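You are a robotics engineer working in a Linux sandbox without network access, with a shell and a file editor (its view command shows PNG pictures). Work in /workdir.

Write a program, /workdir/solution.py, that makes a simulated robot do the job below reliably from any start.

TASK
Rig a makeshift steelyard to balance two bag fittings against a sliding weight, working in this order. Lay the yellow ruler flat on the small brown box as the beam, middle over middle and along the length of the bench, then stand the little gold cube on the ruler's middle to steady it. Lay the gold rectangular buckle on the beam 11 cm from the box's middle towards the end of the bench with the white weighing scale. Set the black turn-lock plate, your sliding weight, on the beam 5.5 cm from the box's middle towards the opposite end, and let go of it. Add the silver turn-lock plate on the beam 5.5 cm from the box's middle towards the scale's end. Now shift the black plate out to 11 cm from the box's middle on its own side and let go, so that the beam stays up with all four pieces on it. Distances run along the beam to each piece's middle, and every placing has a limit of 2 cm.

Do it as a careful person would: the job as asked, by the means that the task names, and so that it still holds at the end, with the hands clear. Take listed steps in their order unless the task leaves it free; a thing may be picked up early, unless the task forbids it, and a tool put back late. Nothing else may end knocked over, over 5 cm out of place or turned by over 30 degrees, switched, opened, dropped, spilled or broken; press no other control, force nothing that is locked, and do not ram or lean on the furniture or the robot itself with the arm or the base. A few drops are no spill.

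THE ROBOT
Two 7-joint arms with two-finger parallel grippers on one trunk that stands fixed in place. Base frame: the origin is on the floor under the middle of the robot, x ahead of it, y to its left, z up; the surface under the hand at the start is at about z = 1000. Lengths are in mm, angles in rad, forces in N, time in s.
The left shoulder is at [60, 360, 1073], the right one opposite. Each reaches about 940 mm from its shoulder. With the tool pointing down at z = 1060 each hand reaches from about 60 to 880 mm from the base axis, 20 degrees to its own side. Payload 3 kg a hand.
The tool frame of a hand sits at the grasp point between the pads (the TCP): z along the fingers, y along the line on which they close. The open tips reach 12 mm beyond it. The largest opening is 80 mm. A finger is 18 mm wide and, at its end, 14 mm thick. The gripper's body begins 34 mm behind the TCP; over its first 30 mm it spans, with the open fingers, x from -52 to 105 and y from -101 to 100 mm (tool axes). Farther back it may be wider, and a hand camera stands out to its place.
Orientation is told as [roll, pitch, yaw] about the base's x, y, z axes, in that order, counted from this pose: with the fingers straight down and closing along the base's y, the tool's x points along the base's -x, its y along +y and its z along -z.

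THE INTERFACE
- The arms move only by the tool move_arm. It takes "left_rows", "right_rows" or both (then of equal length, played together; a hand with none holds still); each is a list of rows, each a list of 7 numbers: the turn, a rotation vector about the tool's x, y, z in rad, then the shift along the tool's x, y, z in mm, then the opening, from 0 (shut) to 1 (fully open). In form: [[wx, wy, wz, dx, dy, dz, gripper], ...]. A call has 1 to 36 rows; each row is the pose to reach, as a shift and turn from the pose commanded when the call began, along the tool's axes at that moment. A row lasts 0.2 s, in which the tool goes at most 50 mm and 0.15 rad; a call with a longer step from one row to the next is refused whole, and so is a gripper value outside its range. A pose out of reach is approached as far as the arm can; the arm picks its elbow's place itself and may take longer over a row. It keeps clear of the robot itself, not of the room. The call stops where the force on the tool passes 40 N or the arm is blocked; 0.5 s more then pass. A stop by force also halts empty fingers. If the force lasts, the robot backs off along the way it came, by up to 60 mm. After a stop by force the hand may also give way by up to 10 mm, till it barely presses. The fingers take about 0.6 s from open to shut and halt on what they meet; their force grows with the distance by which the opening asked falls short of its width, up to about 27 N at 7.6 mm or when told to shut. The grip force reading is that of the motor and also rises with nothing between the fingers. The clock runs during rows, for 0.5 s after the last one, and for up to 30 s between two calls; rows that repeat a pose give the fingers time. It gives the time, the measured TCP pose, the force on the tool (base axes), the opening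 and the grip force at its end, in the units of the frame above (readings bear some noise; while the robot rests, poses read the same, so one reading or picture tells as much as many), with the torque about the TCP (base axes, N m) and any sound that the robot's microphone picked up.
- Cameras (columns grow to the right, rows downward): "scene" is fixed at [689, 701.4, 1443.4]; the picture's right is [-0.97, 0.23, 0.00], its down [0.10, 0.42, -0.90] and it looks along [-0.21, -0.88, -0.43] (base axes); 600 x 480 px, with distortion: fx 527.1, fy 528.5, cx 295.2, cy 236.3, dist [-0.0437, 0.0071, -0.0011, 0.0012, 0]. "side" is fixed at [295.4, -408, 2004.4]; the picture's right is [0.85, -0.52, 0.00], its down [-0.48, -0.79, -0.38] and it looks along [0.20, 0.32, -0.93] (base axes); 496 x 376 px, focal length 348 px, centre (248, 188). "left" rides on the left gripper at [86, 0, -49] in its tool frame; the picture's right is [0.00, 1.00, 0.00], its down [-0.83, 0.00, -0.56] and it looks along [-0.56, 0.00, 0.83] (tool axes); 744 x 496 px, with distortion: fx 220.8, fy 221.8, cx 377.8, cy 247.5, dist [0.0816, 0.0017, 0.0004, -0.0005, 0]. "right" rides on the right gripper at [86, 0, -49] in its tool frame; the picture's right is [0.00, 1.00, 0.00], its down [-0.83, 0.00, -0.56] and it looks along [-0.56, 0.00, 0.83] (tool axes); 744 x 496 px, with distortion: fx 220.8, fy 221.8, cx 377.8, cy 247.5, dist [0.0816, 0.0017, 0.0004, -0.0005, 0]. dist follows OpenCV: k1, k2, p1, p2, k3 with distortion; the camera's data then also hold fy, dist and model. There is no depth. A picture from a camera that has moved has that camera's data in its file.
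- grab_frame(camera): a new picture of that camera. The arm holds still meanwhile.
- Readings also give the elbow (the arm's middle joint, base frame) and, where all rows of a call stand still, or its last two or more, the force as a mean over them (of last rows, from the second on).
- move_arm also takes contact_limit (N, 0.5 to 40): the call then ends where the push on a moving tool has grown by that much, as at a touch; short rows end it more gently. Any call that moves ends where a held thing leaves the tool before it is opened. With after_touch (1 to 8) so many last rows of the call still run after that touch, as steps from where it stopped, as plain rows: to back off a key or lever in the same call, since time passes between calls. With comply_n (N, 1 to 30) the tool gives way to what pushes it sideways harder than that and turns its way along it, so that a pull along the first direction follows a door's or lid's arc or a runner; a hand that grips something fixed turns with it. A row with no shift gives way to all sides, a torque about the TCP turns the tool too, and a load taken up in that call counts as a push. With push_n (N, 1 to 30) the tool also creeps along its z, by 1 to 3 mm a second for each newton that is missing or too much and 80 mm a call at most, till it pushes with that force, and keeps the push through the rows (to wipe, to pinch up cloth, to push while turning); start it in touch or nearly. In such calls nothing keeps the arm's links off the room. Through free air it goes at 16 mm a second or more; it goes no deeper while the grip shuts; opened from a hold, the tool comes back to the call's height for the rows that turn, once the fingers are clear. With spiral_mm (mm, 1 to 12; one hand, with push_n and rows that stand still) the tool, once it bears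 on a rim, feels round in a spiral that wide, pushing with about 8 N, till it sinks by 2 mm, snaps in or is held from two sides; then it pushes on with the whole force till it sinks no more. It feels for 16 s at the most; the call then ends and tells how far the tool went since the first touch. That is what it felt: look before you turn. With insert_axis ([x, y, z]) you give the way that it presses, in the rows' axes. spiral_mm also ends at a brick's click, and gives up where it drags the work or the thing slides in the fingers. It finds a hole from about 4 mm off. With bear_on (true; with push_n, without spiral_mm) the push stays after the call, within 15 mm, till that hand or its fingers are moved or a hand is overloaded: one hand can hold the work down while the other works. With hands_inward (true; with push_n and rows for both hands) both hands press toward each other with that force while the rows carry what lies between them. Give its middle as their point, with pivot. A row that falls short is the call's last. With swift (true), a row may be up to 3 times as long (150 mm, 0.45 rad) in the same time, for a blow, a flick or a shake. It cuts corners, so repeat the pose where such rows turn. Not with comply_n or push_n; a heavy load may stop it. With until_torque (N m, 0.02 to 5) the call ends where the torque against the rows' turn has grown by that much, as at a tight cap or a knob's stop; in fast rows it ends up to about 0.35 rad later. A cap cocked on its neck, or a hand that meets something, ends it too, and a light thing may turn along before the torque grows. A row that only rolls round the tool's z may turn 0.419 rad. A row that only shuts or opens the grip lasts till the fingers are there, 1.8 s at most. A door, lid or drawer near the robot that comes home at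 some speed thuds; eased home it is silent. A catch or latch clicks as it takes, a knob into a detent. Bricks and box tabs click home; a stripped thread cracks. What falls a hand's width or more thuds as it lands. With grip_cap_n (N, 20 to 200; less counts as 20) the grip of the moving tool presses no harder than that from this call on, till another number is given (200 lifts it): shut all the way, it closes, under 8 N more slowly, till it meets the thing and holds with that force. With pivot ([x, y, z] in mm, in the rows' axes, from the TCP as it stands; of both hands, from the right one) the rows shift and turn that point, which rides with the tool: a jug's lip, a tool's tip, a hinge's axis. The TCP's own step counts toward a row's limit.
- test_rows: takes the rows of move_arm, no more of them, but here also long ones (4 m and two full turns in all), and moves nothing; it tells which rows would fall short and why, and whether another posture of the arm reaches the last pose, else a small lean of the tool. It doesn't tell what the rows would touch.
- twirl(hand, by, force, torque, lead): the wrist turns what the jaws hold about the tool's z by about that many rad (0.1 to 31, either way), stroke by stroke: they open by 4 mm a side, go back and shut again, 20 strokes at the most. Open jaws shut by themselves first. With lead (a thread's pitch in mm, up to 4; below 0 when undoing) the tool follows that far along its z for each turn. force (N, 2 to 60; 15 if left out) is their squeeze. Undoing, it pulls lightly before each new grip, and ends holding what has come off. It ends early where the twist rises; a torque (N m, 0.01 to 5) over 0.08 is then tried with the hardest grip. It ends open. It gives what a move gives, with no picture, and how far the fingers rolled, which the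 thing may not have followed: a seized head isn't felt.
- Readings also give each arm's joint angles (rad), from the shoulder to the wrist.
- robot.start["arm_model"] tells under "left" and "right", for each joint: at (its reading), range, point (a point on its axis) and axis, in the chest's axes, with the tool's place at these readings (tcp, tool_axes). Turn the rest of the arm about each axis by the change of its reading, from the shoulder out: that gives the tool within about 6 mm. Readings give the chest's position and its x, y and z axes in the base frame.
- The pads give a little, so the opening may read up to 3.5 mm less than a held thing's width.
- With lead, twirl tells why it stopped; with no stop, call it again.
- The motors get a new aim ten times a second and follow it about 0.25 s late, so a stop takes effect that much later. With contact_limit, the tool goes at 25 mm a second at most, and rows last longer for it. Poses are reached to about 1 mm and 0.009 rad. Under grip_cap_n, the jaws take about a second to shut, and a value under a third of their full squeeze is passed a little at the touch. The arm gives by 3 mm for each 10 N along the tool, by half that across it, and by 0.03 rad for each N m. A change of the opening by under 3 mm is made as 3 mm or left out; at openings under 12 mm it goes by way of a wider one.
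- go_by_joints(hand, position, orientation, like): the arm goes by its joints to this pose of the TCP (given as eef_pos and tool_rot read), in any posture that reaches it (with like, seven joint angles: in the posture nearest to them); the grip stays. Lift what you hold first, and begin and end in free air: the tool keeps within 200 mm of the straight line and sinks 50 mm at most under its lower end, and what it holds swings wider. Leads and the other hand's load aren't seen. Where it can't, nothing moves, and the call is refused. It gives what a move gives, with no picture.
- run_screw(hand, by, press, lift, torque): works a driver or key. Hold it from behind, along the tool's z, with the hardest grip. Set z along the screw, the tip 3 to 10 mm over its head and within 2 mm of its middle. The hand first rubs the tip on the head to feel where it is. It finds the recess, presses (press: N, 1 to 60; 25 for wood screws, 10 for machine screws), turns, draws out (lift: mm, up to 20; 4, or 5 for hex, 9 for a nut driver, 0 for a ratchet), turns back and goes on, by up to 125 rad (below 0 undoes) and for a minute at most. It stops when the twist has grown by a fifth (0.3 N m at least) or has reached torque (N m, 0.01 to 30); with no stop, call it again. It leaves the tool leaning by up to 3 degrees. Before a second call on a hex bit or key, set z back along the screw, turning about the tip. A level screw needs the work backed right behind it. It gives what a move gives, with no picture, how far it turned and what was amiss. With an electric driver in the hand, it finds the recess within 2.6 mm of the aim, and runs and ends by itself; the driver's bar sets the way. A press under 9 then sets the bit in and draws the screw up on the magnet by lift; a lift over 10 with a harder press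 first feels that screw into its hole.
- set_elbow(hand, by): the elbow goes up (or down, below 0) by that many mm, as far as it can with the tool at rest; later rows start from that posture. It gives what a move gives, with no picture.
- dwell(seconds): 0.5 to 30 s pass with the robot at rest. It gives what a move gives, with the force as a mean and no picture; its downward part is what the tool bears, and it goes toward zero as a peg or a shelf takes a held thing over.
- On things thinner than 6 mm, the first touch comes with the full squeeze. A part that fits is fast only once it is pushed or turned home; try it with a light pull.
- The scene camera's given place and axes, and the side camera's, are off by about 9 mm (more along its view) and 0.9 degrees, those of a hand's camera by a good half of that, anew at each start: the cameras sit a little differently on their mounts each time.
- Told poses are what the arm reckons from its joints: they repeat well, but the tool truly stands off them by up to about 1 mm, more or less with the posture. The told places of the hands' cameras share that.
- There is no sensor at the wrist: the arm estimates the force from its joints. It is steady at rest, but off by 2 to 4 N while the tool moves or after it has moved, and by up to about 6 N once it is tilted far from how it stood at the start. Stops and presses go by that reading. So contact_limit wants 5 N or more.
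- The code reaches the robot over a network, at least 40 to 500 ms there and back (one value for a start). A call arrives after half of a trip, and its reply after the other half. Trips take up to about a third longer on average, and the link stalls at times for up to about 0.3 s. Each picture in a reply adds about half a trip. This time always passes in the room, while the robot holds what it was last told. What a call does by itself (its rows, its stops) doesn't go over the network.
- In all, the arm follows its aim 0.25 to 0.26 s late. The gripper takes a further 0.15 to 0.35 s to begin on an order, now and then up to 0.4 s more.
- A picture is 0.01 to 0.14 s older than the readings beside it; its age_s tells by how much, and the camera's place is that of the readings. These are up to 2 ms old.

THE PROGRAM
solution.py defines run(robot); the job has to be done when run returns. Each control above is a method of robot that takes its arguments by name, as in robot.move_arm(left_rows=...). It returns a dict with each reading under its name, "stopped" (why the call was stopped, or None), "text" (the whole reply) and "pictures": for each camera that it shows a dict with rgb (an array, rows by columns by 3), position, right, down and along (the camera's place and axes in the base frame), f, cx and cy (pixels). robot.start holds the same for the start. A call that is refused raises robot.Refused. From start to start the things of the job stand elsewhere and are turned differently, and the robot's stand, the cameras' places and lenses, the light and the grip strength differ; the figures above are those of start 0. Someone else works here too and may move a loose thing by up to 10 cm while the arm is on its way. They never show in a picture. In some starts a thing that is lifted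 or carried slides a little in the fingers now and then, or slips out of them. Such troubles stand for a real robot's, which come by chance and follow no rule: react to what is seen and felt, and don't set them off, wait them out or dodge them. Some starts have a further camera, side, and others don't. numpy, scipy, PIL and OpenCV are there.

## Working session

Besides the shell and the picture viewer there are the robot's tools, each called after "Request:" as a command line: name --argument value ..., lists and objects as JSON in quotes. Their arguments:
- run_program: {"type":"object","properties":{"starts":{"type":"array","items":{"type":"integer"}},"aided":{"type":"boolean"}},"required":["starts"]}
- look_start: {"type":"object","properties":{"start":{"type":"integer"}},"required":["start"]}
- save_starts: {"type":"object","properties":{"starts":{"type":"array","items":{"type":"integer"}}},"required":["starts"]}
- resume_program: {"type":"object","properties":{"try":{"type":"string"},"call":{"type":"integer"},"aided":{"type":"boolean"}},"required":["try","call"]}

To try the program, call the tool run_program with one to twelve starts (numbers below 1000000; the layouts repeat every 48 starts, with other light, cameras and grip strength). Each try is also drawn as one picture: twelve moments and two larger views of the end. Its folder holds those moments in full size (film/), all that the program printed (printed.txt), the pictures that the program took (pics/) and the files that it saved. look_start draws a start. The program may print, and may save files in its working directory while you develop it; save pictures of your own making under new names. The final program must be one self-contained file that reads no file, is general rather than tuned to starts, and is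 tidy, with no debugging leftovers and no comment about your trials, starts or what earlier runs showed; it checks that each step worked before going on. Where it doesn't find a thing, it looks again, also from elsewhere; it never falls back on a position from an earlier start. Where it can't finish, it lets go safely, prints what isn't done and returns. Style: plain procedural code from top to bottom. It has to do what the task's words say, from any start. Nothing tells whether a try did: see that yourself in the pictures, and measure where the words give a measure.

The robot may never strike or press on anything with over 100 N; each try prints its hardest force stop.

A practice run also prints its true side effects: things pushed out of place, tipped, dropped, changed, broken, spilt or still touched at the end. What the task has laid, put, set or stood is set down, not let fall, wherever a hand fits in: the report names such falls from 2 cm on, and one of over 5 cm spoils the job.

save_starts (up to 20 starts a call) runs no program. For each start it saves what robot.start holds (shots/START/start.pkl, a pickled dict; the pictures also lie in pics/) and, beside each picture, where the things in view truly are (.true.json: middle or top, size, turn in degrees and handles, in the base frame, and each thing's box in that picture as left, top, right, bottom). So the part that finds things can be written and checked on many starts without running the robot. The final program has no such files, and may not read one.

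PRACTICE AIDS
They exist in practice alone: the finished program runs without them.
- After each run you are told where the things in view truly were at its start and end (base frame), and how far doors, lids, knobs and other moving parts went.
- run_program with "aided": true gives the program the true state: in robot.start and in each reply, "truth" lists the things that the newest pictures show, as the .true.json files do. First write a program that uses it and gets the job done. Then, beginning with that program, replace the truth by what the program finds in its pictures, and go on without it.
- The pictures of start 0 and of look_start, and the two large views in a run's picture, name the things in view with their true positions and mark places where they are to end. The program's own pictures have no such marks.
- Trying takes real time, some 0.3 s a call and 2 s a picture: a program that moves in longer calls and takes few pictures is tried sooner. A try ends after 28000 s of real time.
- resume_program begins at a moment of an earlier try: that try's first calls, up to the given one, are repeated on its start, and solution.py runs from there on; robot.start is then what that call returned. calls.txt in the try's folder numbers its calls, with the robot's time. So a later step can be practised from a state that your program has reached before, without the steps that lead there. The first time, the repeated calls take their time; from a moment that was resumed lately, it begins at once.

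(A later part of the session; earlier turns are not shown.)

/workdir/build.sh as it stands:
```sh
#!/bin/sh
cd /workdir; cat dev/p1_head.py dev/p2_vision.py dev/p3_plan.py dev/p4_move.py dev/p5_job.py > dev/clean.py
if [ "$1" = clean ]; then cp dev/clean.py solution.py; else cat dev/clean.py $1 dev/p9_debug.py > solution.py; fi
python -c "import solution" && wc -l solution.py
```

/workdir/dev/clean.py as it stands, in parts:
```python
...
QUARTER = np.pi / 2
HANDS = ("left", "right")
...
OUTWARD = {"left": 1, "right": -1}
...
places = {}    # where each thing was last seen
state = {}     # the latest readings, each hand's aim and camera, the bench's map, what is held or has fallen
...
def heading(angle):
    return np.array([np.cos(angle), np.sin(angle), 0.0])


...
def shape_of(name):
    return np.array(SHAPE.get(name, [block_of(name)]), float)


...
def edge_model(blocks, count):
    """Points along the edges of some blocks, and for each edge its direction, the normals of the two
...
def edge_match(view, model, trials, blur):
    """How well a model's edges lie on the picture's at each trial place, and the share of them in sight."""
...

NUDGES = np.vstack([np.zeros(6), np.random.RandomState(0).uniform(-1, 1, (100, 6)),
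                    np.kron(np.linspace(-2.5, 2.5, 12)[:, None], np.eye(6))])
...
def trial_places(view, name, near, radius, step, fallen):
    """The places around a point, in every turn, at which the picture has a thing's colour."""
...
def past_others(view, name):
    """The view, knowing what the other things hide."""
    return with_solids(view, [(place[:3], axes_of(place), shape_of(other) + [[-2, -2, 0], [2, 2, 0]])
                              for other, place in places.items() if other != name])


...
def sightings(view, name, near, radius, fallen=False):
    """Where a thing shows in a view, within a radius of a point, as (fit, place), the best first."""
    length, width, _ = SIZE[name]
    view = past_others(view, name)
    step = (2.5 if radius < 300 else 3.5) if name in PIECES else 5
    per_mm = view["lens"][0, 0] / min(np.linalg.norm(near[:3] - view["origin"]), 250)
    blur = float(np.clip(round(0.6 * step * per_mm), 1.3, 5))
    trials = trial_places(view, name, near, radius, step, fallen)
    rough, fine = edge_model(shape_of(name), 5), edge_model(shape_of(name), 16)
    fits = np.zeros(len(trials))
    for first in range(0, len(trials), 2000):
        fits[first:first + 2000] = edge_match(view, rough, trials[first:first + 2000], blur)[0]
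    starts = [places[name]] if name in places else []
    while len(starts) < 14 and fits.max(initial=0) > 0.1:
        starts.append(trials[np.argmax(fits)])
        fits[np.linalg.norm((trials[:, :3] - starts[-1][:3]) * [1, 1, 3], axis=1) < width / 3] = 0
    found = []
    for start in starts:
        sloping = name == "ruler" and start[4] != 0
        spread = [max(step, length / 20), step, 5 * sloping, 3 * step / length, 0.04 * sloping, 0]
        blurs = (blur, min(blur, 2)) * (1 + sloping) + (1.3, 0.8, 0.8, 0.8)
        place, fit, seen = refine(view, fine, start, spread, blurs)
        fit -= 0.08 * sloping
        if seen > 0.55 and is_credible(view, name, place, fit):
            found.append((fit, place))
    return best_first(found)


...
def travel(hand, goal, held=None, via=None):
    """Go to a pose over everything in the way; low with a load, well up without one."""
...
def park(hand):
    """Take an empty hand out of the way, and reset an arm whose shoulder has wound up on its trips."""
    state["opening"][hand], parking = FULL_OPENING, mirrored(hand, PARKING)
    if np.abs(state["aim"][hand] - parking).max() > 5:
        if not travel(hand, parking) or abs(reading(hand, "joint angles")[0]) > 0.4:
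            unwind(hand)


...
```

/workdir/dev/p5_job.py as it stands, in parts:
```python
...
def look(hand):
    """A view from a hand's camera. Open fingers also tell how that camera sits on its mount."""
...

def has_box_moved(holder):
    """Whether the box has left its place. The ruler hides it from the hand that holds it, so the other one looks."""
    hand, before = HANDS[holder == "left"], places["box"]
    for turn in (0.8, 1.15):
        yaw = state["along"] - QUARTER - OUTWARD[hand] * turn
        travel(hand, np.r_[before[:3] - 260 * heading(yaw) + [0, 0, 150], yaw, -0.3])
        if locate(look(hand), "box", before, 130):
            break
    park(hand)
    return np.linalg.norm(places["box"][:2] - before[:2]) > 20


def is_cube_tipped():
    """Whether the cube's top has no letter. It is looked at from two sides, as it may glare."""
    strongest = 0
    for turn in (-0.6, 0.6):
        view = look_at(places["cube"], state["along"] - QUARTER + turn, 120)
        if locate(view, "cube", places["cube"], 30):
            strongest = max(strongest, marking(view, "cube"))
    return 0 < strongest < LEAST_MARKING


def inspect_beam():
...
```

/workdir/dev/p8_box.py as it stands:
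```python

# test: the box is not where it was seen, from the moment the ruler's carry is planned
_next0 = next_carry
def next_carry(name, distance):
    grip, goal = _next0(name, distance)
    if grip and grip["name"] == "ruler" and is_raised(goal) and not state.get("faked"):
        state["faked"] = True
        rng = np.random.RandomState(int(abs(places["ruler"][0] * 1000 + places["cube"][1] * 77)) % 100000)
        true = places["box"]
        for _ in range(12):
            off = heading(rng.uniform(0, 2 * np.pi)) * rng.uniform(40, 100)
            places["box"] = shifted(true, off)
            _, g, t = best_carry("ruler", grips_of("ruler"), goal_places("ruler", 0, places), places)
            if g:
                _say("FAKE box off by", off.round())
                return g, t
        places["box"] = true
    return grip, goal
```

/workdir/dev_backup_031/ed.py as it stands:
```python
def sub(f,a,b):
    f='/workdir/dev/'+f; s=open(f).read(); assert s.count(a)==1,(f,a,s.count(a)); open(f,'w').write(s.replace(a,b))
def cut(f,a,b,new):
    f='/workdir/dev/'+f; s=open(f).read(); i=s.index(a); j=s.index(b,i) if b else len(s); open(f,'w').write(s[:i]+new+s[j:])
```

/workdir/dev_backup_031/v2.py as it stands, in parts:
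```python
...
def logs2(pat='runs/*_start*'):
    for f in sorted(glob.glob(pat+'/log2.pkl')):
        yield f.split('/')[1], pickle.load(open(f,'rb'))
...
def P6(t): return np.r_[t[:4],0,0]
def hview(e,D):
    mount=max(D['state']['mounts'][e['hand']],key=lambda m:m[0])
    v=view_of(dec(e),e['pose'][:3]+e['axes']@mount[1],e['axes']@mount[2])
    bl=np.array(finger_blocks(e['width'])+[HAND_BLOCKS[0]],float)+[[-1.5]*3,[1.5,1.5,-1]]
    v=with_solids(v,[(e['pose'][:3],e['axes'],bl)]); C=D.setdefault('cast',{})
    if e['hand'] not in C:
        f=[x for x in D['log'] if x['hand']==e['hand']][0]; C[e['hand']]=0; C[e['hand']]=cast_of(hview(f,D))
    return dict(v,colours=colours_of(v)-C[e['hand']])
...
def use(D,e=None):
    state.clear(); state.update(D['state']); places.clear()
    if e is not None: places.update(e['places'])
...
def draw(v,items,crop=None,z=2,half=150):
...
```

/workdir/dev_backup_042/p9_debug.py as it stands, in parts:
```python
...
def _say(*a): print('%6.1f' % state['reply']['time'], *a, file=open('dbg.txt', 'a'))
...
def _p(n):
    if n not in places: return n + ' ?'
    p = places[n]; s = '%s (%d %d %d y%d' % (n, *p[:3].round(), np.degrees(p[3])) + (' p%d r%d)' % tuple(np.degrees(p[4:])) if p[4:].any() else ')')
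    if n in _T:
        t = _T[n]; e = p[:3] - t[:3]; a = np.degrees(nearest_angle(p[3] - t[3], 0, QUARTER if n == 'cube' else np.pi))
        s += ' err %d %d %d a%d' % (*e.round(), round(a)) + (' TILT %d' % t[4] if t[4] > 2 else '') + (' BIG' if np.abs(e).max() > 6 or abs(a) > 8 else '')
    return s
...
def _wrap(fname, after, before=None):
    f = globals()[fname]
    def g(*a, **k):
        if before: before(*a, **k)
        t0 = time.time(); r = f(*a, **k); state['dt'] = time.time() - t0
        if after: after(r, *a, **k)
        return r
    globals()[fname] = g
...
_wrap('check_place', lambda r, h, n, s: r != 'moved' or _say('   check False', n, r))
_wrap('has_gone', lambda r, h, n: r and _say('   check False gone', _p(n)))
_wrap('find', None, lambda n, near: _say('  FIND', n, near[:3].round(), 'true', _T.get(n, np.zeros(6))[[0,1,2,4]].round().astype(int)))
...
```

Request:
run_program --starts '[8200,8206,8212,8215,8218,8221]' --aided true

```text
start 8200: the program ran to its end; ended at 170 s after 61 calls; force stops 0; side effects: none; picture: runs/052_start8200/film.png
truly, at the start (base frame, mm): ruler middle [441.0, -510.0, 1001.0], turned -90.0 degrees; small brown box middle [570.0, -100.0, 1035.0], turned -90.0 degrees; letter die middle [466.0, -143.0, 1011.0], turned 83.0 degrees; buckle middle [503.0, 220.0, 1002.0], turned -19.0 degrees; turn-lock plate middle [490.0, 150.0, 1008.0], turned -90.0 degrees; turn-lock plate middle [410.0, -90.0, 1008.0], turned -90.0 degrees; counting scale tare key middle [453.0, 438.0, 1050.0], slid to -0.0 (shut 0.0, open 2.0); order sheet middle [870.0, -370.0, 1000.0], its own corners [[792.0, -535.0, 1000.0], [999.0, -498.0, 1000.0], [948.0, -206.0, 1000.0], [741.0, -242.0, 1000.0]], 100%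 lying open
truly, at the end (base frame, mm): ruler middle [572.0, -97.0, 1071.0], turned 90.0 degrees; small brown box middle [570.0, -100.0, 1035.0], turned -90.0 degrees; letter die middle [466.0, -143.0, 1011.0], turned 83.0 degrees; buckle middle [503.0, 220.0, 1002.0], turned -19.0 degrees; turn-lock plate middle [490.0, 150.0, 1008.0], turned -90.0 degrees; turn-lock plate middle [410.0, -90.0, 1008.0], turned -90.0 degrees; eyelet box middle [635.0, 550.0, 1170.0], turned -87.0 degrees; counting scale pan middle [608.0, 570.0, 1099.0], slid to 0.5 (shut -2.0, open 12.0); counting scale middle [580.0, 570.0, 1040.0], turned -90.0 degrees; parcel tape roll middle [520.0, -850.0, 1072.0], turned 91.0 degrees; parcel tape roll middle [520.0, -850.0, 1024.0], turned 37.0 degrees
truly, parts that move: counting scale tare key slides from 0 (shut) to 2 (open) mm: -0 at the start, -0 to -0 on the way, -0 at the end; counting scale pan slides from -2 (shut) to 12 (open) mm: 0.5 at the start, 0.5 to 0.5 on the way, 0.5 at the end; sample key slides from 0 (shut) to 2 (open) mm: -0 at the start, -0 to -0 on the way, -0 at the end
Not finished, as test over. Not done: ruler at 0 mm, cube at 0 mm, buckle at 110 mm, black plate at -55 mm, silver plate at 55 mm, black plate at -110 mm.

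start 8206: the program ran to its end; ended at 165 s after 61 calls; force stops 0; side effects: none; picture: runs/052_start8206/film.png
truly, at the start (base frame, mm): ruler middle [503.0, -131.0, 1001.0], turned -90.0 degrees; small brown box middle [570.0, -100.0, 1035.0], turned -90.0 degrees; letter die middle [687.0, -275.0, 1011.0], turned -10.0 degrees; buckle middle [601.0, 198.0, 1002.0], turned 100.0 degrees; turn-lock plate middle [490.0, 150.0, 1008.0], turned -90.0 degrees; turn-lock plate middle [410.0, -90.0, 1008.0], turned -90.0 degrees; counting scale tare key middle [453.0, 438.0, 1050.0], slid to -0.0 (shut 0.0, open 2.0); sample key middle [453.0, 466.0, 1050.0], slid to -0.0 (shut 0.0, open 2.0)
truly, at the end (base frame, mm): ruler middle [570.0, -101.0, 1071.0], turned -90.0 degrees; small brown box middle [570.0, -100.0, 1035.0], turned -90.0 degrees; letter die middle [687.0, -275.0, 1011.0], turned -10.0 degrees; buckle middle [601.0, 198.0, 1002.0], turned 100.0 degrees; turn-lock plate middle [490.0, 150.0, 1008.0], turned -90.0 degrees; turn-lock plate middle [410.0, -90.0, 1008.0], turned -90.0 degrees; counting scale tare key middle [453.0, 438.0, 1050.0], slid to -0.0 (shut 0.0, open 2.0); eyelet box middle [635.0, 550.0, 1170.0], turned -87.0 degrees; counting scale pan middle [608.0, 570.0, 1099.0], slid to 0.5 (shut -2.0, open 12.0); zip stop box middle [635.0, 550.0, 1126.0], turned -93.0 degrees; counting scale middle [580.0, 570.0, 1040.0], turned -90.0 degrees; parcel tape roll middle [520.0, -850.0, 1072.0], turned 91.0 degrees; parcel tape roll middle [520.0, -850.0, 1024.0], turned 37.0 degrees
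truly, parts that move: counting scale tare key slides from 0 (shut) to 2 (open) mm: -0 at the start, -0 to -0 on the way, -0 at the end; sample key slides from 0 (shut) to 2 (open) mm: -0 at the start, -0 to -0 on the way, -0 at the end; counting scale pan slides from -2 (shut) to 12 (open) mm: 0.5 at the start, 0.5 to 0.5 on the way, 0.5 at the end
Not finished, as test over. Not done: ruler at 0 mm, cube at 0 mm, buckle at 110 mm, black plate at -55 mm, silver plate at 55 mm, black plate at -110 mm.

start 8212: the program ran to its end; ended at 164 s after 59 calls; force stops 0; side effects: none; picture: runs/052_start8212/film.png
truly, at the start (base frame, mm): ruler middle [727.0, -375.0, 1001.0], turned -90.0 degrees; small brown box middle [720.0, 50.0, 1035.0], turned -90.0 degrees; letter die middle [548.0, -309.0, 1011.0], turned 114.0 degrees; buckle middle [592.0, 420.0, 1002.0], turned -17.0 degrees; turn-lock plate middle [640.0, 300.0, 1008.0], turned -90.0 degrees; turn-lock plate middle [560.0, 60.0, 1008.0], turned -90.0 degrees; counting scale tare key middle [603.0, 588.0, 1050.0], slid to -0.0 (shut 0.0, open 2.0); sample key middle [603.0, 616.0, 1050.0], slid to -0.0 (shut 0.0, open 2.0); eyelet box middle [785.0, 700.0, 1170.0], turned -87.0 degrees
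truly, at the end (base frame, mm): ruler middle [722.0, 47.0, 1071.0], turned 90.0 degrees; small brown box middle [720.0, 50.0, 1035.0], turned -90.0 degrees; letter die middle [548.0, -309.0, 1011.0], turned 114.0 degrees; buckle middle [592.0, 420.0, 1002.0], turned -17.0 degrees; turn-lock plate middle [640.0, 300.0, 1008.0], turned -90.0 degrees; turn-lock plate middle [560.0, 60.0, 1008.0], turned -90.0 degrees; parcel tape roll middle [670.0, -700.0, 1072.0], turned 91.0 degrees; parcel tape roll middle [670.0, -700.0, 1024.0], turned 37.0 degrees; eyelet box middle [785.0, 700.0, 1170.0], turned -87.0 degrees
truly, parts that move: counting scale tare key slides from 0 (shut) to 2 (open) mm: -0 at the start, -0 to -0 on the way, -0 at the end; sample key slides from 0 (shut) to 2 (open) mm: -0 at the start, -0 to -0 on the way, -0 at the end; counting scale pan slides from -2 (shut) to 12 (open) mm: 0.5 at the start, 0.5 to 0.5 on the way, 0.5 at the end
Not finished, as test over. Not done: ruler at 0 mm, cube at 0 mm, buckle at 110 mm, black plate at -55 mm, silver plate at 55 mm, black plate at -110 mm.

start 8215: the program ran to its end; ended at 313 s after 122 calls; force stops 0; side effects: none; picture: runs/052_start8215/film.png
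truly, at the start (base frame, mm): ruler middle [774.0, -253.0, 1001.0], turned -90.0 degrees; small brown box middle [670.0, -50.0, 1035.0], turned -90.0 degrees; letter die middle [743.0, -26.0, 1011.0], turned -158.0 degrees; buckle middle [720.0, 201.0, 1002.0], turned 11.0 degrees; turn-lock plate middle [590.0, 200.0, 1008.0], turned -90.0 degrees; turn-lock plate middle [510.0, -40.0, 1008.0], turned -90.0 degrees; counting scale tare key middle [553.0, 488.0, 1050.0], slid to -0.0 (shut 0.0, open 2.0); sample key middle [553.0, 516.0, 1050.0], slid to -0.0 (shut 0.0, open 2.0)
truly, at the end (base frame, mm): ruler middle [672.0, -49.0, 1071.0], turned -90.0 degrees; small brown box middle [670.0, -50.0, 1035.0], turned -90.0 degrees; letter die middle [491.0, 68.0, 1011.0], turned 89.0 degrees; buckle middle [720.0, 201.0, 1002.0], turned 11.0 degrees; turn-lock plate middle [590.0, 200.0, 1008.0], turned -90.0 degrees; turn-lock plate middle [510.0, -40.0, 1008.0], turned -90.0 degrees; eyelet box middle [735.0, 600.0, 1170.0], turned -87.0 degrees; counting scale pan middle [708.0, 620.0, 1099.0], slid to 0.5 (shut -2.0, open 12.0); zip stop box middle [735.0, 600.0, 1126.0], turned -93.0 degrees; counting scale middle [680.0, 620.0, 1040.0], turned -90.0 degrees; parcel tape roll middle [620.0, -800.0, 1072.0], turned 91.0 degrees
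truly, parts that move: counting scale tare key slides from 0 (shut) to 2 (open) mm: -0 at the start, -0 to -0 on the way, -0 at the end; sample key slides from 0 (shut) to 2 (open) mm: -0 at the start, -0 to -0 on the way, -0 at the end; counting scale pan slides from -2 (shut) to 12 (open) mm: 0.5 at the start, 0.5 to 0.5 on the way, 0.5 at the end
The cube was not picked up; looking for it again.
The ruler fell from the fingers; looking for it.
Not finished, as test over. Not done: ruler at 0 mm, cube at 0 mm, buckle at 110 mm, black plate at -55 mm, silver plate at 55 mm, black plate at -110 mm.

start 8218: the program ran to its end; ended at 145 s after 59 calls; force stops 0; side effects: none; picture: runs/052_start8218/film.png
truly, at the start (base frame, mm): ruler middle [660.0, -241.0, 1001.0], turned -90.0 degrees; small brown box middle [720.0, 0.0, 1035.0], turned -90.0 degrees; letter die middle [612.0, -364.0, 1011.0], turned -142.0 degrees; buckle middle [548.0, -50.0, 1002.0], turned 169.0 degrees; turn-lock plate middle [640.0, 250.0, 1008.0], turned -90.0 degrees; turn-lock plate middle [560.0, 10.0, 1008.0], turned -90.0 degrees; counting scale tare key middle [603.0, 538.0, 1050.0], slid to -0.0 (shut 0.0, open 2.0); sample key middle [603.0, 566.0, 1050.0], slid to -0.0 (shut 0.0, open 2.0)
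truly, at the end (base frame, mm): ruler middle [718.0, 1.0, 1071.0], turned -90.0 degrees; small brown box middle [720.0, 0.0, 1035.0], turned -90.0 degrees; letter die middle [612.0, -364.0, 1011.0], turned -142.0 degrees; buckle middle [548.0, -50.0, 1002.0], turned 169.0 degrees; turn-lock plate middle [640.0, 250.0, 1008.0], turned -90.0 degrees; turn-lock plate middle [560.0, 10.0, 1008.0], turned -90.0 degrees; parcel tape roll middle [670.0, -750.0, 1072.0], turned 91.0 degrees; parcel tape roll middle [670.0, -750.0, 1024.0], turned 37.0 degrees
truly, parts that move: counting scale tare key slides from 0 (shut) to 2 (open) mm: -0 at the start, -0 to -0 on the way, -0 at the end; sample key slides from 0 (shut) to 2 (open) mm: -0 at the start, -0 to -0 on the way, -0 at the end; counting scale pan slides from -2 (shut) to 12 (open) mm: 0.5 at the start, 0.5 to 0.5 on the way, 0.5 at the end
Not finished, as test over. Not done: ruler at 0 mm, cube at 0 mm, buckle at 110 mm, black plate at -55 mm, silver plate at 55 mm, black plate at -110 mm.

start 8221: the program ran to its end; ended at 223 s after 81 calls; force stops 0; side effects: none; picture: runs/052_start8221/film.png
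truly, at the start (base frame, mm): ruler middle [750.0, -194.0, 1001.0], turned -90.0 degrees; small brown box middle [620.0, 0.0, 1035.0], turned -90.0 degrees; letter die middle [711.0, -395.0, 1011.0], turned 140.0 degrees; buckle middle [584.0, -95.0, 1002.0], turned -58.0 degrees; turn-lock plate middle [540.0, 250.0, 1008.0], turned -90.0 degrees; turn-lock plate middle [460.0, 10.0, 1008.0], turned -90.0 degrees; counting scale tare key middle [503.0, 538.0, 1050.0], slid to -0.0 (shut 0.0, open 2.0); sample key middle [503.0, 566.0, 1050.0], slid to -0.0 (shut 0.0, open 2.0)
truly, at the end (base frame, mm): ruler middle [618.0, 0.0, 1071.0], turned -90.0 degrees; small brown box middle [620.0, 0.0, 1035.0], turned -90.0 degrees; letter die middle [711.0, -395.0, 1011.0], turned 140.0 degrees; buckle middle [437.0, -118.0, 1002.0], turned -91.0 degrees; turn-lock plate middle [540.0, 250.0, 1008.0], turned -90.0 degrees; turn-lock plate middle [460.0, 10.0, 1008.0], turned -90.0 degrees; eyelet box middle [685.0, 650.0, 1170.0], turned -87.0 degrees; zip stop box middle [685.0, 650.0, 1126.0], turned -93.0 degrees; counting scale pan middle [658.0, 670.0, 1099.0], slid to 0.5 (shut -2.0, open 12.0); parcel tape roll middle [570.0, -750.0, 1072.0], turned 91.0 degrees; counting scale middle [630.0, 670.0, 1040.0], turned -90.0 degrees; parcel tape roll middle [570.0, -750.0, 1024.0], turned 37.0 degrees; parcel tape roll middle [721.0, -721.0, 1072.0], turned -71.0 degrees
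truly, parts that move: counting scale tare key slides from 0 (shut) to 2 (open) mm: -0 at the start, -0 to -0 on the way, -0 at the end; sample key slides from 0 (shut) to 2 (open) mm: -0 at the start, -0 to -0 on the way, -0 at the end; counting scale pan slides from -2 (shut) to 12 (open) mm: 0.5 at the start, 0.5 to 0.5 on the way, 0.5 at the end
Not finished, as test over. Not done: ruler at 0 mm, cube at 0 mm, buckle at 110 mm, black plate at -55 mm, silver plate at 55 mm, black plate at -110 mm.
```

```bash
cd /workdir; cp dev/final_048.py solution.py; for d in runs/052_*; do echo "== $d"; grep -E "BOXTEST|see box|SHORT|STOP|REACH|UNWIND l|UNWIND r" $d/dbg.txt | sed -E 's/^ *[0-9.]+ +//; s/#[0-9]+ see box//; s/\([^)]*\)//; s/ [0-9.]+s$//' | cut -c1-60 | tr '\n' '|' | sed 's/\(True\|False\)|/\1\n/g'; echo; done
```

```text
== runs/052_start8200
  err 2 -4 0 a1 fit 0.50|BOXTEST right 0.0 False
  err 3 -6 0 a1 fit 0.37|BOXTEST right 70.0 True
  err 1 -2 0 a1 fit 0.58|BOXTEST right 40.0 True
  err 2 -3 0 a0 fit 0.38|BOXTEST right 92.0 True
  err 2 -2 0 a1 fit 0.56|BOXTEST right 94.0 True
  err 1 -1 0 a1 fit 0.50|BOXTEST right 64.0 True

== runs/052_start8206
  err 3 -4 0 a1 fit 0.58|BOXTEST right 0.0 False
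  err 3 -5 0 a0 fit 0.55|BOXTEST right 55.0 True
  err 4 -5 0 a1 fit 0.55|BOXTEST right 61.0 True
  err 5 -6 0 a2 BIG fit 0.53|BOXTEST right 70.0 True
  err 4 -4 0 a1 fit 0.50|BOXTEST right 84.0 True
  err 2 -2 0 a0 fit 0.59|BOXTEST right 90.0 True

== runs/052_start8212
 NONE fit 0.00|  err 4 -11 0 a1 BIG fit 0.41|BOXTEST right 0.0 False
 NONE fit 0.00|  err 4 -9 0 a0 BIG fit 0.44|BOXTEST right 41.0 True

== runs/052_start8215
  err 0 1 0 a0 fit 0.57| NONE fit 0.00| NONE fit 0.00|BOXTEST right 0.0 False
 NONE fit 0.00|STOP stopped in row 6 : the held thing left the tool; the co|TRAVEL SHORT left [ 552.1   101.6  1149.7    -1.15   -0.3 ] | NONE fit 0.00|BOXTEST right 87.0 False
  err 0 1 0 a0 fit 0.50| NONE fit 0.00| NONE fit 0.00|BOXTEST right 0.0 False
 NONE fit 0.00| NONE fit 0.00|BOXTEST right 87.0 False
 NONE fit 0.00| NONE fit 0.00|BOXTEST right 63.0 False
  err 1 1 0 a84 BIG fit 0.37|BOXTEST right 60.0 True
 NONE fit 0.00|  err 0 0 0 a0 fit 0.43|BOXTEST right 79.0 True
 NONE fit 0.00| NONE fit 0.00|BOXTEST right 40.0 False

== runs/052_start8218
 NONE fit 0.00| NONE fit 0.00|BOXTEST right 0.0 False
 NONE fit 0.00| NONE fit 0.00|BOXTEST right 35.0 False
 NONE fit 0.00| NONE fit 0.00|BOXTEST right 68.0 False
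 NONE fit 0.00|  err 1 1 0 a1 fit 0.38|BOXTEST right 44.0 True

== runs/052_start8221
  err -1 1 0 a0 fit 0.51|  err 6 -8 0 a0 BIG fit 0.48|BOXTEST right 0.0 False
 NONE fit 0.00| NONE fit 0.00|BOXTEST right 56.0 False
  err 3 -7 0 a0 BIG fit 0.54|BOXTEST right 63.0 True
  err 9 -9 0 a0 BIG fit 0.45|BOXTEST right 68.0 True
  err 3 -7 0 a0 BIG fit 0.60|BOXTEST right 56.0 True
 NONE fit 0.00|  err 2 -6 0 a0 fit 0.59|BOXTEST right 62.0 True
```

```bash
cd /workdir; cat > dev/t43.py <<'E'
exec(open('dev/v2.py').read())
LEAST_FIT=0.1
ims=[]
for run,D in logs2('runs/052_start*'):
    L=[e for e in D['log'] if e['tag']==['set_down']]; out=[]
    for e in L:
        use(D,e); v=hview(e,D); b=places['box']; t=e['truth']['box']
        s=sightings(v,'box',b,130)
        far=[f for f,p in s if np.linalg.norm(p[:2]-t[:2])>20]
        out.append('%.2f/e%d/%.2f'%(s[0][0],np.linalg.norm(s[0][1][:2]-t[:2]),max(far,default=0)) if s else 'none')
    print(run,' '.join(out))
    e=L[0]; use(D,e); ims.append(draw(hview(e,D),[],crop=places['box']+[0,0,50,0,0,0],z=2,half=140))
cv2.imwrite('v/free.png',np.hstack(ims)[...,::-1])
E
python dev/t43.py
```

```text
052_start8200 0.50/e4/0.24 0.37/e6/0.21 0.58/e2/0.26 0.38/e3/0.22 0.56/e2/0.27 0.50/e1/0.27
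052_start8206 0.58/e4/0.27 0.55/e5/0.18 0.55/e6/0.22 0.53/e7/0.21 0.50/e5/0.15 0.59/e2/0.23
052_start8212 0.34/e5/0.23 0.41/e11/0.24 0.28/e20/0.28 0.44/e9/0.22
052_start8215 0.30/e2/0.20 0.36/e1/0.23 0.30/e4/0.23 0.33/e5/0.19 0.31/e1/0.18 0.25/e17/0.20 0.32/e4/0.25 0.30/e5/0.20 0.32/e5/0.22 0.30/e10/0.17 0.37/e0/0.21 0.31/e5/0.23 0.43/e0/0.17 0.23/e5/0.21 0.27/e1/0.16
052_start8218 0.31/e1/0.19 0.35/e0/0.14 0.18/e29/0.18 0.25/e5/0.22 0.28/e4/0.17 0.19/e17/0.16 0.31/e0/0.15 0.38/e0/0.15
052_start8221 0.48/e10/0.20 0.15/e67/0.15 0.24/e9/0.11 0.54/e7/0.26 0.45/e12/0.20 0.60/e7/0.24 0.34/e1/0.23 0.59/e6/0.20
```

View /workdir/v/free.png

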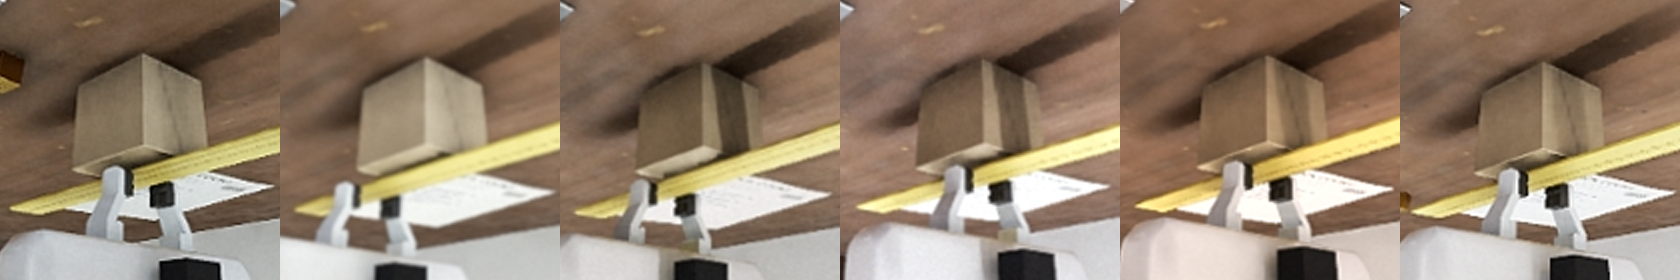

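```bash
cd /workdir; cat > dev/t44.py <<'E'
exec(open('dev/v2.py').read())
model=edge_model(shape_of('box'),16)
def joint(views,before,blur):
    trials=np.vstack([before,trial_places(views[0],'box',before,110,5,False)])
    fits=sum(np.concatenate([edge_match(v,model,trials[i:i+2000],blur)[0] for i in range(0,len(trials),2000)]) for v in views)/len(views)
    d=np.linalg.norm(trials[:,:2]-before[:2],axis=1)
    return fits[d<=20].max(),fits[d>20].max(initial=0),trials[np.argmax(fits)],len(trials)
for run,D in logs2('runs/052_start*'):
    L=[e for e in D['log'] if e['tag']==['set_down']]; groups=[]
    for e in L:
        if groups and len(groups[-1])==1 and np.allclose(groups[-1][0]['places']['ruler'],e['places']['ruler']): groups[-1].append(e)
        else: groups.append([e])
    for g in groups:
        use(D,g[0]); vs=[past_others(hview(e,D),'box') for e in g]; t=P6(g[0]['truth']['box']); b=places['box']
        t0=time.time(); h,f,p,n=joint(vs,b,1.3); dt=time.time()-t0; h2,f2,_,_=joint(vs,t,1.3)
        print(run[-4:],len(g),'off %3d here %.2f far %.2f err %3d | if in place: here %.2f far %.2f  n%d %.1fs'%(np.linalg.norm(b[:2]-t[:2]),h,f,np.linalg.norm(p[:2]-t[:2]),h2,f2,n,dt))
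E
python dev/t44.py
```

```text
8200 1 off   0 here 0.33 far 0.20 err   7 | if in place: here 0.36 far 0.19  n28367 0.3s
8200 1 off  69 here 0.17 far 0.33 err   7 | if in place: here 0.25 far 0.17  n25767 0.2s
8200 1 off  40 here 0.14 far 0.46 err   0 | if in place: here 0.43 far 0.22  n30265 0.2s
8200 1 off  91 here 0.11 far 0.28 err   5 | if in place: here 0.30 far 0.19  n24649 0.2s
8200 1 off  93 here 0.07 far 0.54 err   2 | if in place: here 0.41 far 0.22  n18201 0.1s
8200 1 off  63 here 0.13 far 0.37 err   4 | if in place: here 0.45 far 0.19  n26365 0.2s
8206 1 off   1 here 0.49 far 0.24 err   7 | if in place: here 0.48 far 0.24  n26989 0.2s
8206 1 off  54 here 0.21 far 0.47 err   6 | if in place: here 0.48 far 0.20  n23635 0.2s
8206 1 off  60 here 0.17 far 0.50 err   7 | if in place: here 0.52 far 0.22  n19657 0.2s
8206 1 off  68 here 0.19 far 0.44 err   9 | if in place: here 0.46 far 0.20  n21217 0.2s
8206 1 off  83 here 0.09 far 0.47 err   6 | if in place: here 0.47 far 0.18  n17395 0.1s
8206 1 off  90 here 0.14 far 0.39 err   2 | if in place: here 0.46 far 0.16  n26859 0.2s
8212 2 off   2 here 0.26 far 0.16 err   6 | if in place: here 0.27 far 0.17  n28471 0.4s
8212 2 off  41 here 0.15 far 0.28 err   6 | if in place: here 0.26 far 0.18  n25897 0.4s
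8215 2 off   0 here 0.23 far 0.13 err   4 | if in place: here 0.22 far 0.14  n27327 0.4s
8215 2 off  86 here 0.07 far 0.31 err   2 | if in place: here 0.35 far 0.18  n17395 0.3s
8215 2 off   1 here 0.25 far 0.14 err   3 | if in place: here 0.23 far 0.14  n26989 0.4s
8215 2 off  86 here 0.08 far 0.32 err   1 | if in place: here 0.34 far 0.15  n17291 0.3s
8215 2 off  63 here 0.10 far 0.24 err  10 | if in place: here 0.24 far 0.18  n18721 0.2s
8215 1 off  60 here 0.11 far 0.39 err   2 | if in place: here 0.38 far 0.19  n23505 0.2s
8215 2 off  77 here 0.10 far 0.33 err   1 | if in place: here 0.41 far 0.16  n23895 0.3s
8215 2 off  40 here 0.11 far 0.22 err   4 | if in place: here 0.21 far 0.11  n22023 0.4s
8218 2 off   1 here 0.29 far 0.11 err   1 | if in place: here 0.30 far 0.11  n26469 0.4s
8218 2 off  35 here 0.09 far 0.20 err   3 | if in place: here 0.21 far 0.12  n24363 0.4s
8218 2 off  68 here 0.10 far 0.26 err   9 | if in place: here 0.26 far 0.15  n20749 0.3s
8218 2 off  44 here 0.07 far 0.27 err   2 | if in place: here 0.32 far 0.10  n22595 0.3s
8221 1 off   1 here 0.33 far 0.21 err  12 | if in place: here 0.34 far 0.19  n28211 0.2s
8221 2 off  57 here 0.08 far 0.21 err   5 | if in place: here 0.21 far 0.15  n27509 0.4s
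8221 1 off  62 here 0.06 far 0.52 err   8 | if in place: here 0.43 far 0.19  n25611 0.2s
8221 1 off  68 here 0.14 far 0.36 err   9 | if in place: here 0.39 far 0.19  n20775 0.2s
8221 1 off  55 here 0.10 far 0.53 err   8 | if in place: here 0.46 far 0.20  n28965 0.2s
8221 2 off  61 here 0.11 far 0.30 err   5 | if in place: here 0.31 far 0.16  n21815 0.3s
```

```bash
cd /workdir; python - <<'E'
exec(open('dev/ed.py').read())
cut('p5_job.py','def has_box_moved','def is_cube_tipped','''def has_box_moved(holder):
    """Whether the box fits clearly better away from its place, and note where if so.

    The ruler hides it from the hand that holds the ruler, so the other hand looks, from two sides.
    """
    hand, before, views = HANDS[holder == "left"], places["box"], []
    for turn in (1.15, 0.8):
        yaw = state["along"] - QUARTER - OUTWARD[hand] * turn
        if travel(hand, np.r_[before[:3] - 260 * heading(yaw) + [0, 0, 150], yaw, -0.3]):
            views.append(past_others(look(hand), "box"))
    if not views:
        return False
    trials = np.vstack([before, trial_places(views[-1], "box", before, 110, 5, False)])
    fits = sum(fits_at(view, edge_model(shape_of("box"), 16), trials, 1.3) for view in views)
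    if fits.max() <= 1.3 * fits[np.linalg.norm(trials[:, :2] - before[:2], axis=1) <= 20].max():
        return False
    places["box"] = trials[np.argmax(fits)]
    park(hand)
    return True


''')
sub('p2_vision.py','''    fits = np.zeros(len(trials))
    for first in range(0, len(trials), 2000):
        fits[first:first + 2000] = edge_match(view, rough, trials[first:first + 2000], blur)[0]
''','''    fits = fits_at(view, rough, trials, blur)
''')
sub('p2_vision.py','''NUDGES = np.vstack(''','''def fits_at(view, model, trials, blur):
    """How well a model fits at each of very many trial places."""
    fits = np.zeros(len(trials))
    for first in range(0, len(trials), 2000):
        fits[first:first + 2000] = edge_match(view, model, trials[first:first + 2000], blur)[0]
    return fits


NUDGES = np.vstack(''')
sub('p9_debug.py',"_wrap('has_gone',","_wrap('has_box_moved', lambda r, h: _say('   BOXMOVED', r, h, _p('box')))\n_wrap('has_gone',")
E
./build.sh dev/p8_box.py; awk 'length>120' dev/clean.py; grep -n "check_place" dev/clean.py
```

```text
1352 solution.py
956:def check_place(hand, name, slack):
975:        return check_place(hand, name, 8) == "moved"
1046:    if check_place(hand, name, 15) == "there":
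```

Request:
run_program --starts '[8001,8006,8011,8026,8031,8036,8041,8303]' --aided true

```text
start 8001: the program ran to its end; ended at 370 s after 163 calls; force stops 0; side effects: none; picture: runs/053_start8001/film.png
truly, at the start (base frame, mm): ruler middle [499.0, -236.0, 1001.0], turned -90.0 degrees; small brown box middle [670.0, -50.0, 1035.0], turned -90.0 degrees; letter die middle [753.0, -238.0, 1011.0], turned -163.0 degrees; buckle middle [669.0, 242.0, 1002.0], turned 126.0 degrees; turn-lock plate middle [590.0, 200.0, 1008.0], turned -90.0 degrees; turn-lock plate middle [510.0, -40.0, 1008.0], turned -90.0 degrees; counting scale tare key middle [553.0, 488.0, 1050.0], slid to -0.0 (shut 0.0, open 2.0); sample key middle [553.0, 516.0, 1050.0], slid to -0.0 (shut 0.0, open 2.0); eyelet box middle [735.0, 600.0, 1170.0], turned -87.0 degrees; zip stop box middle [735.0, 600.0, 1126.0], turned -93.0 degrees; counting scale pan middle [708.0, 620.0, 1099.0], slid to 0.5 (shut -2.0, open 12.0)
truly, at the end (base frame, mm): ruler middle [670.0, -56.0, 1071.0], turned 91.0 degrees; small brown box middle [670.0, -50.0, 1035.0], turned -90.0 degrees; letter die middle [671.0, -52.0, 1084.0], turned -90.0 degrees; buckle middle [671.0, 59.0, 1075.0], turned 90.0 degrees; turn-lock plate middle [672.0, -161.0, 1081.0], turned -90.0 degrees; turn-lock plate middle [671.0, 6.0, 1081.0], turned -90.0 degrees; counting scale pan middle [708.0, 620.0, 1099.0], slid to 0.5 (shut -2.0, open 12.0); zip stop box middle [735.0, 600.0, 1126.0], turned -93.0 degrees; counting scale middle [680.0, 620.0, 1040.0], turned -90.0 degrees; parcel tape roll middle [620.0, -800.0, 1072.0], turned 91.0 degrees
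truly, parts that move: counting scale tare key slides from 0 (shut) to 2 (open) mm: -0 at the start, -0 to -0 on the way, -0 at the end; sample key slides from 0 (shut) to 2 (open) mm: -0 at the start, -0 to -0 on the way, -0 at the end; counting scale pan slides from -2 (shut) to 12 (open) mm: 0.5 at the start, 0.5 to 0.5 on the way, 0.5 at the end
The ruler was not picked up; looking for it again.
The ruler could not be placed and was put back.
Done: the beam is up with all four pieces in their places.

start 8006: the program ran to its end; ended at 351 s after 157 calls; force stops 0; side effects: none; picture: runs/053_start8006/film.png
truly, at the start (base frame, mm): ruler middle [506.0, -407.0, 1001.0], turned -90.0 degrees; small brown box middle [670.0, 0.0, 1035.0], turned -90.0 degrees; letter die middle [738.0, -236.0, 1011.0], turned -91.0 degrees; buckle middle [574.0, 156.0, 1002.0], turned 173.0 degrees; turn-lock plate middle [590.0, 250.0, 1008.0], turned -90.0 degrees; turn-lock plate middle [510.0, 10.0, 1008.0], turned -90.0 degrees; counting scale tare key middle [553.0, 538.0, 1050.0], slid to -0.0 (shut 0.0, open 2.0); sample key middle [553.0, 566.0, 1050.0], slid to -0.0 (shut 0.0, open 2.0)
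truly, at the end (base frame, mm): ruler middle [672.0, -1.0, 1071.0], turned -90.0 degrees; small brown box middle [670.0, 0.0, 1035.0], turned -90.0 degrees; letter die middle [675.0, 1.0, 1084.0], turned -89.0 degrees; buckle middle [675.0, 113.0, 1075.0], turned 89.0 degrees; turn-lock plate middle [670.0, -112.0, 1081.0], turned -91.0 degrees; turn-lock plate middle [671.0, 56.0, 1081.0], turned -91.0 degrees; parcel tape roll middle [620.0, -750.0, 1072.0], turned 91.0 degrees; parcel tape roll middle [620.0, -750.0, 1024.0], turned 37.0 degrees
truly, parts that move: counting scale tare key slides from 0 (shut) to 2 (open) mm: -0 at the start, -0 to -0 on the way, -0 at the end; sample key slides from 0 (shut) to 2 (open) mm: -0 at the start, -0 to -0 on the way, -0 at the end; counting scale pan slides from -2 (shut) to 12 (open) mm: 0.5 at the start, 0.5 to 0.5 on the way, 0.5 at the end
The ruler could not be placed and was put back.
Done: the beam is up with all four pieces in their places.

start 8011: the program ran to its end; ended at 462 s after 203 calls; force stops 0; side effects: glue box was pushed out of place; picture: runs/053_start8011/film.png
truly, at the start (base frame, mm): ruler middle [584.0, -296.0, 1001.0], turned -90.0 degrees; small brown box middle [670.0, 0.0, 1035.0], turned -90.0 degrees; letter die middle [495.0, -77.0, 1011.0], turned -10.0 degrees; buckle middle [774.0, 74.0, 1002.0], turned 175.0 degrees; turn-lock plate middle [590.0, 250.0, 1008.0], turned -90.0 degrees; turn-lock plate middle [510.0, 10.0, 1008.0], turned -90.0 degrees; counting scale tare key middle [553.0, 538.0, 1050.0], slid to -0.0 (shut 0.0, open 2.0); sample key middle [553.0, 566.0, 1050.0], slid to -0.0 (shut 0.0, open 2.0)
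truly, at the end (base frame, mm): ruler middle [699.0, 149.0, 1071.0], turned 90.0 degrees; small brown box middle [702.0, 149.0, 1035.0], turned -152.0 degrees; letter die middle [700.0, 151.0, 1084.0], turned 1.0 degrees; buckle middle [697.0, 260.0, 1075.0], turned -89.0 degrees; turn-lock plate middle [701.0, 41.0, 1081.0], turned -89.0 degrees; turn-lock plate middle [698.0, 206.0, 1081.0], turned -89.0 degrees; parcel tape roll middle [620.0, -750.0, 1072.0], turned 91.0 degrees; counting scale middle [680.0, 670.0, 1040.0], turned -90.0 degrees; parcel tape roll middle [620.0, -750.0, 1024.0], turned 37.0 degrees
truly, parts that move: counting scale tare key slides from 0 (shut) to 2 (open) mm: -0 at the start, -0 to -0 on the way, -0 at the end; sample key slides from 0 (shut) to 2 (open) mm: -0 at the start, -0 to -0 on the way, -0 at the end; counting scale pan slides from -2 (shut) to 12 (open) mm: 0.5 at the start, 0.5 to 0.5 on the way, 0.5 at the end
The ruler was not picked up; looking for it again.
The buckle was not picked up; looking for it again.
The ruler could not be placed and was put back.
The black plate fell from the fingers; looking for it.
Done: the beam is up with all four pieces in their places.

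start 8026: the program ran to its end; ended at 392 s after 139 calls; force stops 0; side effects: none; picture: runs/053_start8026/film.png
truly, at the start (base frame, mm): ruler middle [660.0, -241.0, 1001.0], turned -90.0 degrees; small brown box middle [720.0, 0.0, 1035.0], turned -90.0 degrees; letter die middle [612.0, -364.0, 1011.0], turned -142.0 degrees; buckle middle [548.0, -50.0, 1002.0], turned 169.0 degrees; turn-lock plate middle [640.0, 250.0, 1008.0], turned -90.0 degrees; turn-lock plate middle [560.0, 10.0, 1008.0], turned -90.0 degrees
truly, at the end (base frame, mm): ruler middle [719.0, 1.0, 1071.0], turned 90.0 degrees; small brown box middle [720.0, 0.0, 1035.0], turned -90.0 degrees; letter die middle [719.0, 0.0, 1084.0], turned -90.0 degrees; buckle middle [718.0, 110.0, 1075.0], turned -91.0 degrees; turn-lock plate middle [721.0, -108.0, 1081.0], turned -89.0 degrees; turn-lock plate middle [718.0, 57.0, 1081.0], turned -89.0 degrees; parcel tape roll middle [670.0, -750.0, 1072.0], turned 91.0 degrees; eyelet box middle [785.0, 650.0, 1170.0], turned -87.0 degrees
truly, parts that move: counting scale tare key slides from 0 (shut) to 2 (open) mm: -0 at the start, -0 to -0 on the way, -0 at the end; sample key slides from 0 (shut) to 2 (open) mm: -0 at the start, -0 to -0 on the way, -0 at the end; counting scale pan slides from -2 (shut) to 12 (open) mm: 0.5 at the start, 0.5 to 0.5 on the way, 0.5 at the end
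The ruler could not be placed and was put back.
Done: the beam is up with all four pieces in their places.

start 8031: the program ran to its end; ended at 387 s after 169 calls; force stops 0; side effects: none; picture: runs/053_start8031/film.png
truly, at the start (base frame, mm): ruler middle [541.0, -284.0, 1001.0], turned -90.0 degrees; small brown box middle [670.0, 0.0, 1035.0], turned -90.0 degrees; letter die middle [585.0, -46.0, 1011.0], turned -172.0 degrees; buckle middle [666.0, 99.0, 1002.0], turned 34.0 degrees; turn-lock plate middle [590.0, 250.0, 1008.0], turned -90.0 degrees; turn-lock plate middle [510.0, 10.0, 1008.0], turned -90.0 degrees; counting scale tare key middle [553.0, 538.0, 1050.0], slid to -0.0 (shut 0.0, open 2.0); sample key middle [553.0, 566.0, 1050.0], slid to -0.0 (shut 0.0, open 2.0)
truly, at the end (base frame, mm): ruler middle [672.0, 1.0, 1071.0], turned 89.0 degrees; small brown box middle [670.0, 0.0, 1035.0], turned -90.0 degrees; letter die middle [673.0, 0.0, 1084.0], turned -91.0 degrees; buckle middle [674.0, 112.0, 1075.0], turned 90.0 degrees; turn-lock plate middle [671.0, -111.0, 1081.0], turned -91.0 degrees; turn-lock plate middle [673.0, 56.0, 1081.0], turned -91.0 degrees; parcel tape roll middle [620.0, -750.0, 1072.0], turned 91.0 degrees; counting scale middle [680.0, 670.0, 1040.0], turned -90.0 degrees; parcel tape roll middle [620.0, -750.0, 1024.0], turned 37.0 degrees
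truly, parts that move: counting scale tare key slides from 0 (shut) to 2 (open) mm: -0 at the start, -0 to -0 on the way, -0 at the end; sample key slides from 0 (shut) to 2 (open) mm: -0 at the start, -0 to -0 on the way, -0 at the end; counting scale pan slides from -2 (shut) to 12 (open) mm: 0.5 at the start, 0.5 to 0.5 on the way, 0.5 at the end
The ruler could not be placed and was put back.
Done: the beam is up with all four pieces in their places.

start 8036: the program ran to its end; ended at 389 s after 148 calls; force stops 0; side effects: none; picture: runs/053_start8036/film.png
truly, at the start (base frame, mm): ruler middle [583.0, -241.0, 1001.0], turned -90.0 degrees; small brown box middle [720.0, 0.0, 1035.0], turned -90.0 degrees; letter die middle [808.0, -298.0, 1011.0], turned -100.0 degrees; buckle middle [554.0, 173.0, 1002.0], turned 164.0 degrees; turn-lock plate middle [640.0, 250.0, 1008.0], turned -90.0 degrees; turn-lock plate middle [560.0, 10.0, 1008.0], turned -90.0 degrees; counting scale tare key middle [603.0, 538.0, 1050.0], slid to -0.0 (shut 0.0, open 2.0); sample key middle [603.0, 566.0, 1050.0], slid to -0.0 (shut 0.0, open 2.0)
truly, at the end (base frame, mm): ruler middle [718.0, -2.0, 1071.0], turned -91.0 degrees; small brown box middle [720.0, 0.0, 1035.0], turned -90.0 degrees; letter die middle [717.0, 0.0, 1084.0], turned -90.0 degrees; buckle middle [720.0, 110.0, 1075.0], turned 90.0 degrees; turn-lock plate middle [716.0, -111.0, 1081.0], turned -91.0 degrees; turn-lock plate middle [719.0, 54.0, 1081.0], turned -91.0 degrees; parcel tape roll middle [670.0, -750.0, 1072.0], turned 91.0 degrees; parcel tape roll middle [670.0, -750.0, 1024.0], turned 37.0 degrees
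truly, parts that move: counting scale tare key slides from 0 (shut) to 2 (open) mm: -0 at the start, -0 to -0 on the way, -0 at the end; sample key slides from 0 (shut) to 2 (open) mm: -0 at the start, -0 to -0 on the way, -0 at the end; counting scale pan slides from -2 (shut) to 12 (open) mm: 0.5 at the start, 0.5 to 0.5 on the way, 0.5 at the end
The ruler could not be placed and was put back.
The ruler was not picked up; looking for it again.
Done: the beam is up with all four pieces in their places.

start 8041: the program ran to its end; ended at 426 s after 165 calls; force stops 0; side effects: none; picture: runs/053_start8041/film.png
truly, at the start (base frame, mm): ruler middle [721.0, -301.0, 1001.0], turned -90.0 degrees; small brown box middle [670.0, 100.0, 1035.0], turned -90.0 degrees; letter die middle [488.0, -161.0, 1011.0], turned 119.0 degrees; buckle middle [556.0, 279.0, 1002.0], turned 96.0 degrees; turn-lock plate middle [590.0, 350.0, 1008.0], turned -90.0 degrees; turn-lock plate middle [510.0, 110.0, 1008.0], turned -90.0 degrees; counting scale tare key middle [553.0, 638.0, 1050.0], slid to -0.0 (shut 0.0, open 2.0); sample key middle [553.0, 666.0, 1050.0], slid to -0.0 (shut 0.0, open 2.0); eyelet box middle [735.0, 750.0, 1170.0], turned -87.0 degrees; zip stop box middle [735.0, 750.0, 1126.0], turned -93.0 degrees; counting scale pan middle [708.0, 770.0, 1099.0], slid to 0.5 (shut -2.0, open 12.0)
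truly, at the end (base frame, mm): ruler middle [667.0, 103.0, 1071.0], turned 90.0 degrees; small brown box middle [670.0, 100.0, 1035.0], turned -90.0 degrees; letter die middle [667.0, 100.0, 1084.0], turned -179.0 degrees; buckle middle [666.0, 209.0, 1075.0], turned 91.0 degrees; turn-lock plate middle [669.0, -10.0, 1081.0], turned -89.0 degrees; turn-lock plate middle [667.0, 155.0, 1081.0], turned -90.0 degrees; parcel tape roll middle [620.0, -650.0, 1072.0], turned 91.0 degrees; parcel tape roll middle [620.0, -650.0, 1024.0], turned 37.0 degrees; small tape roll middle [550.0, -821.0, 1081.0], turned -90.0 degrees; eyelet box middle [735.0, 750.0, 1170.0], turned -87.0 degrees; lid middle [770.0, -730.0, 1222.0], turned -90.0 degrees; tape stand middle [550.0, -830.0, 1057.0], turned -90.0 degrees; zip stop box middle [735.0, 750.0, 1126.0], turned -93.0 degrees; parcel tape roll middle [771.0, -621.0, 1072.0], turned -71.0 degrees
truly, parts that move: counting scale tare key slides from 0 (shut) to 2 (open) mm: -0 at the start, -0 to -0 on the way, -0 at the end; sample key slides from 0 (shut) to 2 (open) mm: -0 at the start, -0 to -0 on the way, -0 at the end; counting scale pan slides from -2 (shut) to 12 (open) mm: 0.5 at the start, 0.5 to 0.5 on the way, 0.5 at the end
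The ruler could not be placed and was put back.
The black plate fell from the fingers; looking for it.
Done: the beam is up with all four pieces in their places.

start 8303: the program ran to its end; ended at 388 s after 169 calls; force stops 0; side effects: none; picture: runs/053_start8303/film.png
truly, at the start (base frame, mm): ruler middle [597.0, -242.0, 1001.0], turned -90.0 degrees; small brown box middle [670.0, 0.0, 1035.0], turned -90.0 degrees; letter die middle [520.0, -104.0, 1011.0], turned -88.0 degrees; buckle middle [707.0, 94.0, 1002.0], turned -141.0 degrees; turn-lock plate middle [590.0, 250.0, 1008.0], turned -90.0 degrees; turn-lock plate middle [510.0, 10.0, 1008.0], turned -90.0 degrees; counting scale tare key middle [553.0, 538.0, 1050.0], slid to -0.0 (shut 0.0, open 2.0); sample key middle [553.0, 566.0, 1050.0], slid to -0.0 (shut 0.0, open 2.0); order sheet middle [970.0, -270.0, 1000.0], its own corners [[892.0, -435.0, 1000.0], [1099.0, -398.0, 1000.0], [1048.0, -106.0, 1000.0], [841.0, -142.0, 1000.0]], 100% lying open
truly, at the end (base frame, mm): ruler middle [671.0, -5.0, 1071.0], turned 91.0 degrees; small brown box middle [670.0, 0.0, 1035.0], turned -90.0 degrees; letter die middle [672.0, -2.0, 1084.0], turned -89.0 degrees; buckle middle [669.0, 108.0, 1075.0], turned -90.0 degrees; turn-lock plate middle [675.0, -111.0, 1081.0], turned -89.0 degrees; turn-lock plate middle [670.0, 55.0, 1081.0], turned -89.0 degrees; parcel tape roll middle [620.0, -750.0, 1072.0], turned 91.0 degrees; parcel tape roll middle [620.0, -750.0, 1024.0], turned 37.0 degrees
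truly, parts that move: counting scale tare key slides from 0 (shut) to 2 (open) mm: -0 at the start, -0 to -0 on the way, -0 at the end; sample key slides from 0 (shut) to 2 (open) mm: -0 at the start, -0 to -0 on the way, -0 at the end; counting scale pan slides from -2 (shut) to 12 (open) mm: 0.5 at the start, 0.5 to 0.5 on the way, 0.5 at the end
The ruler could not be placed and was put back.
Done: the beam is up with all four pieces in their places.
```

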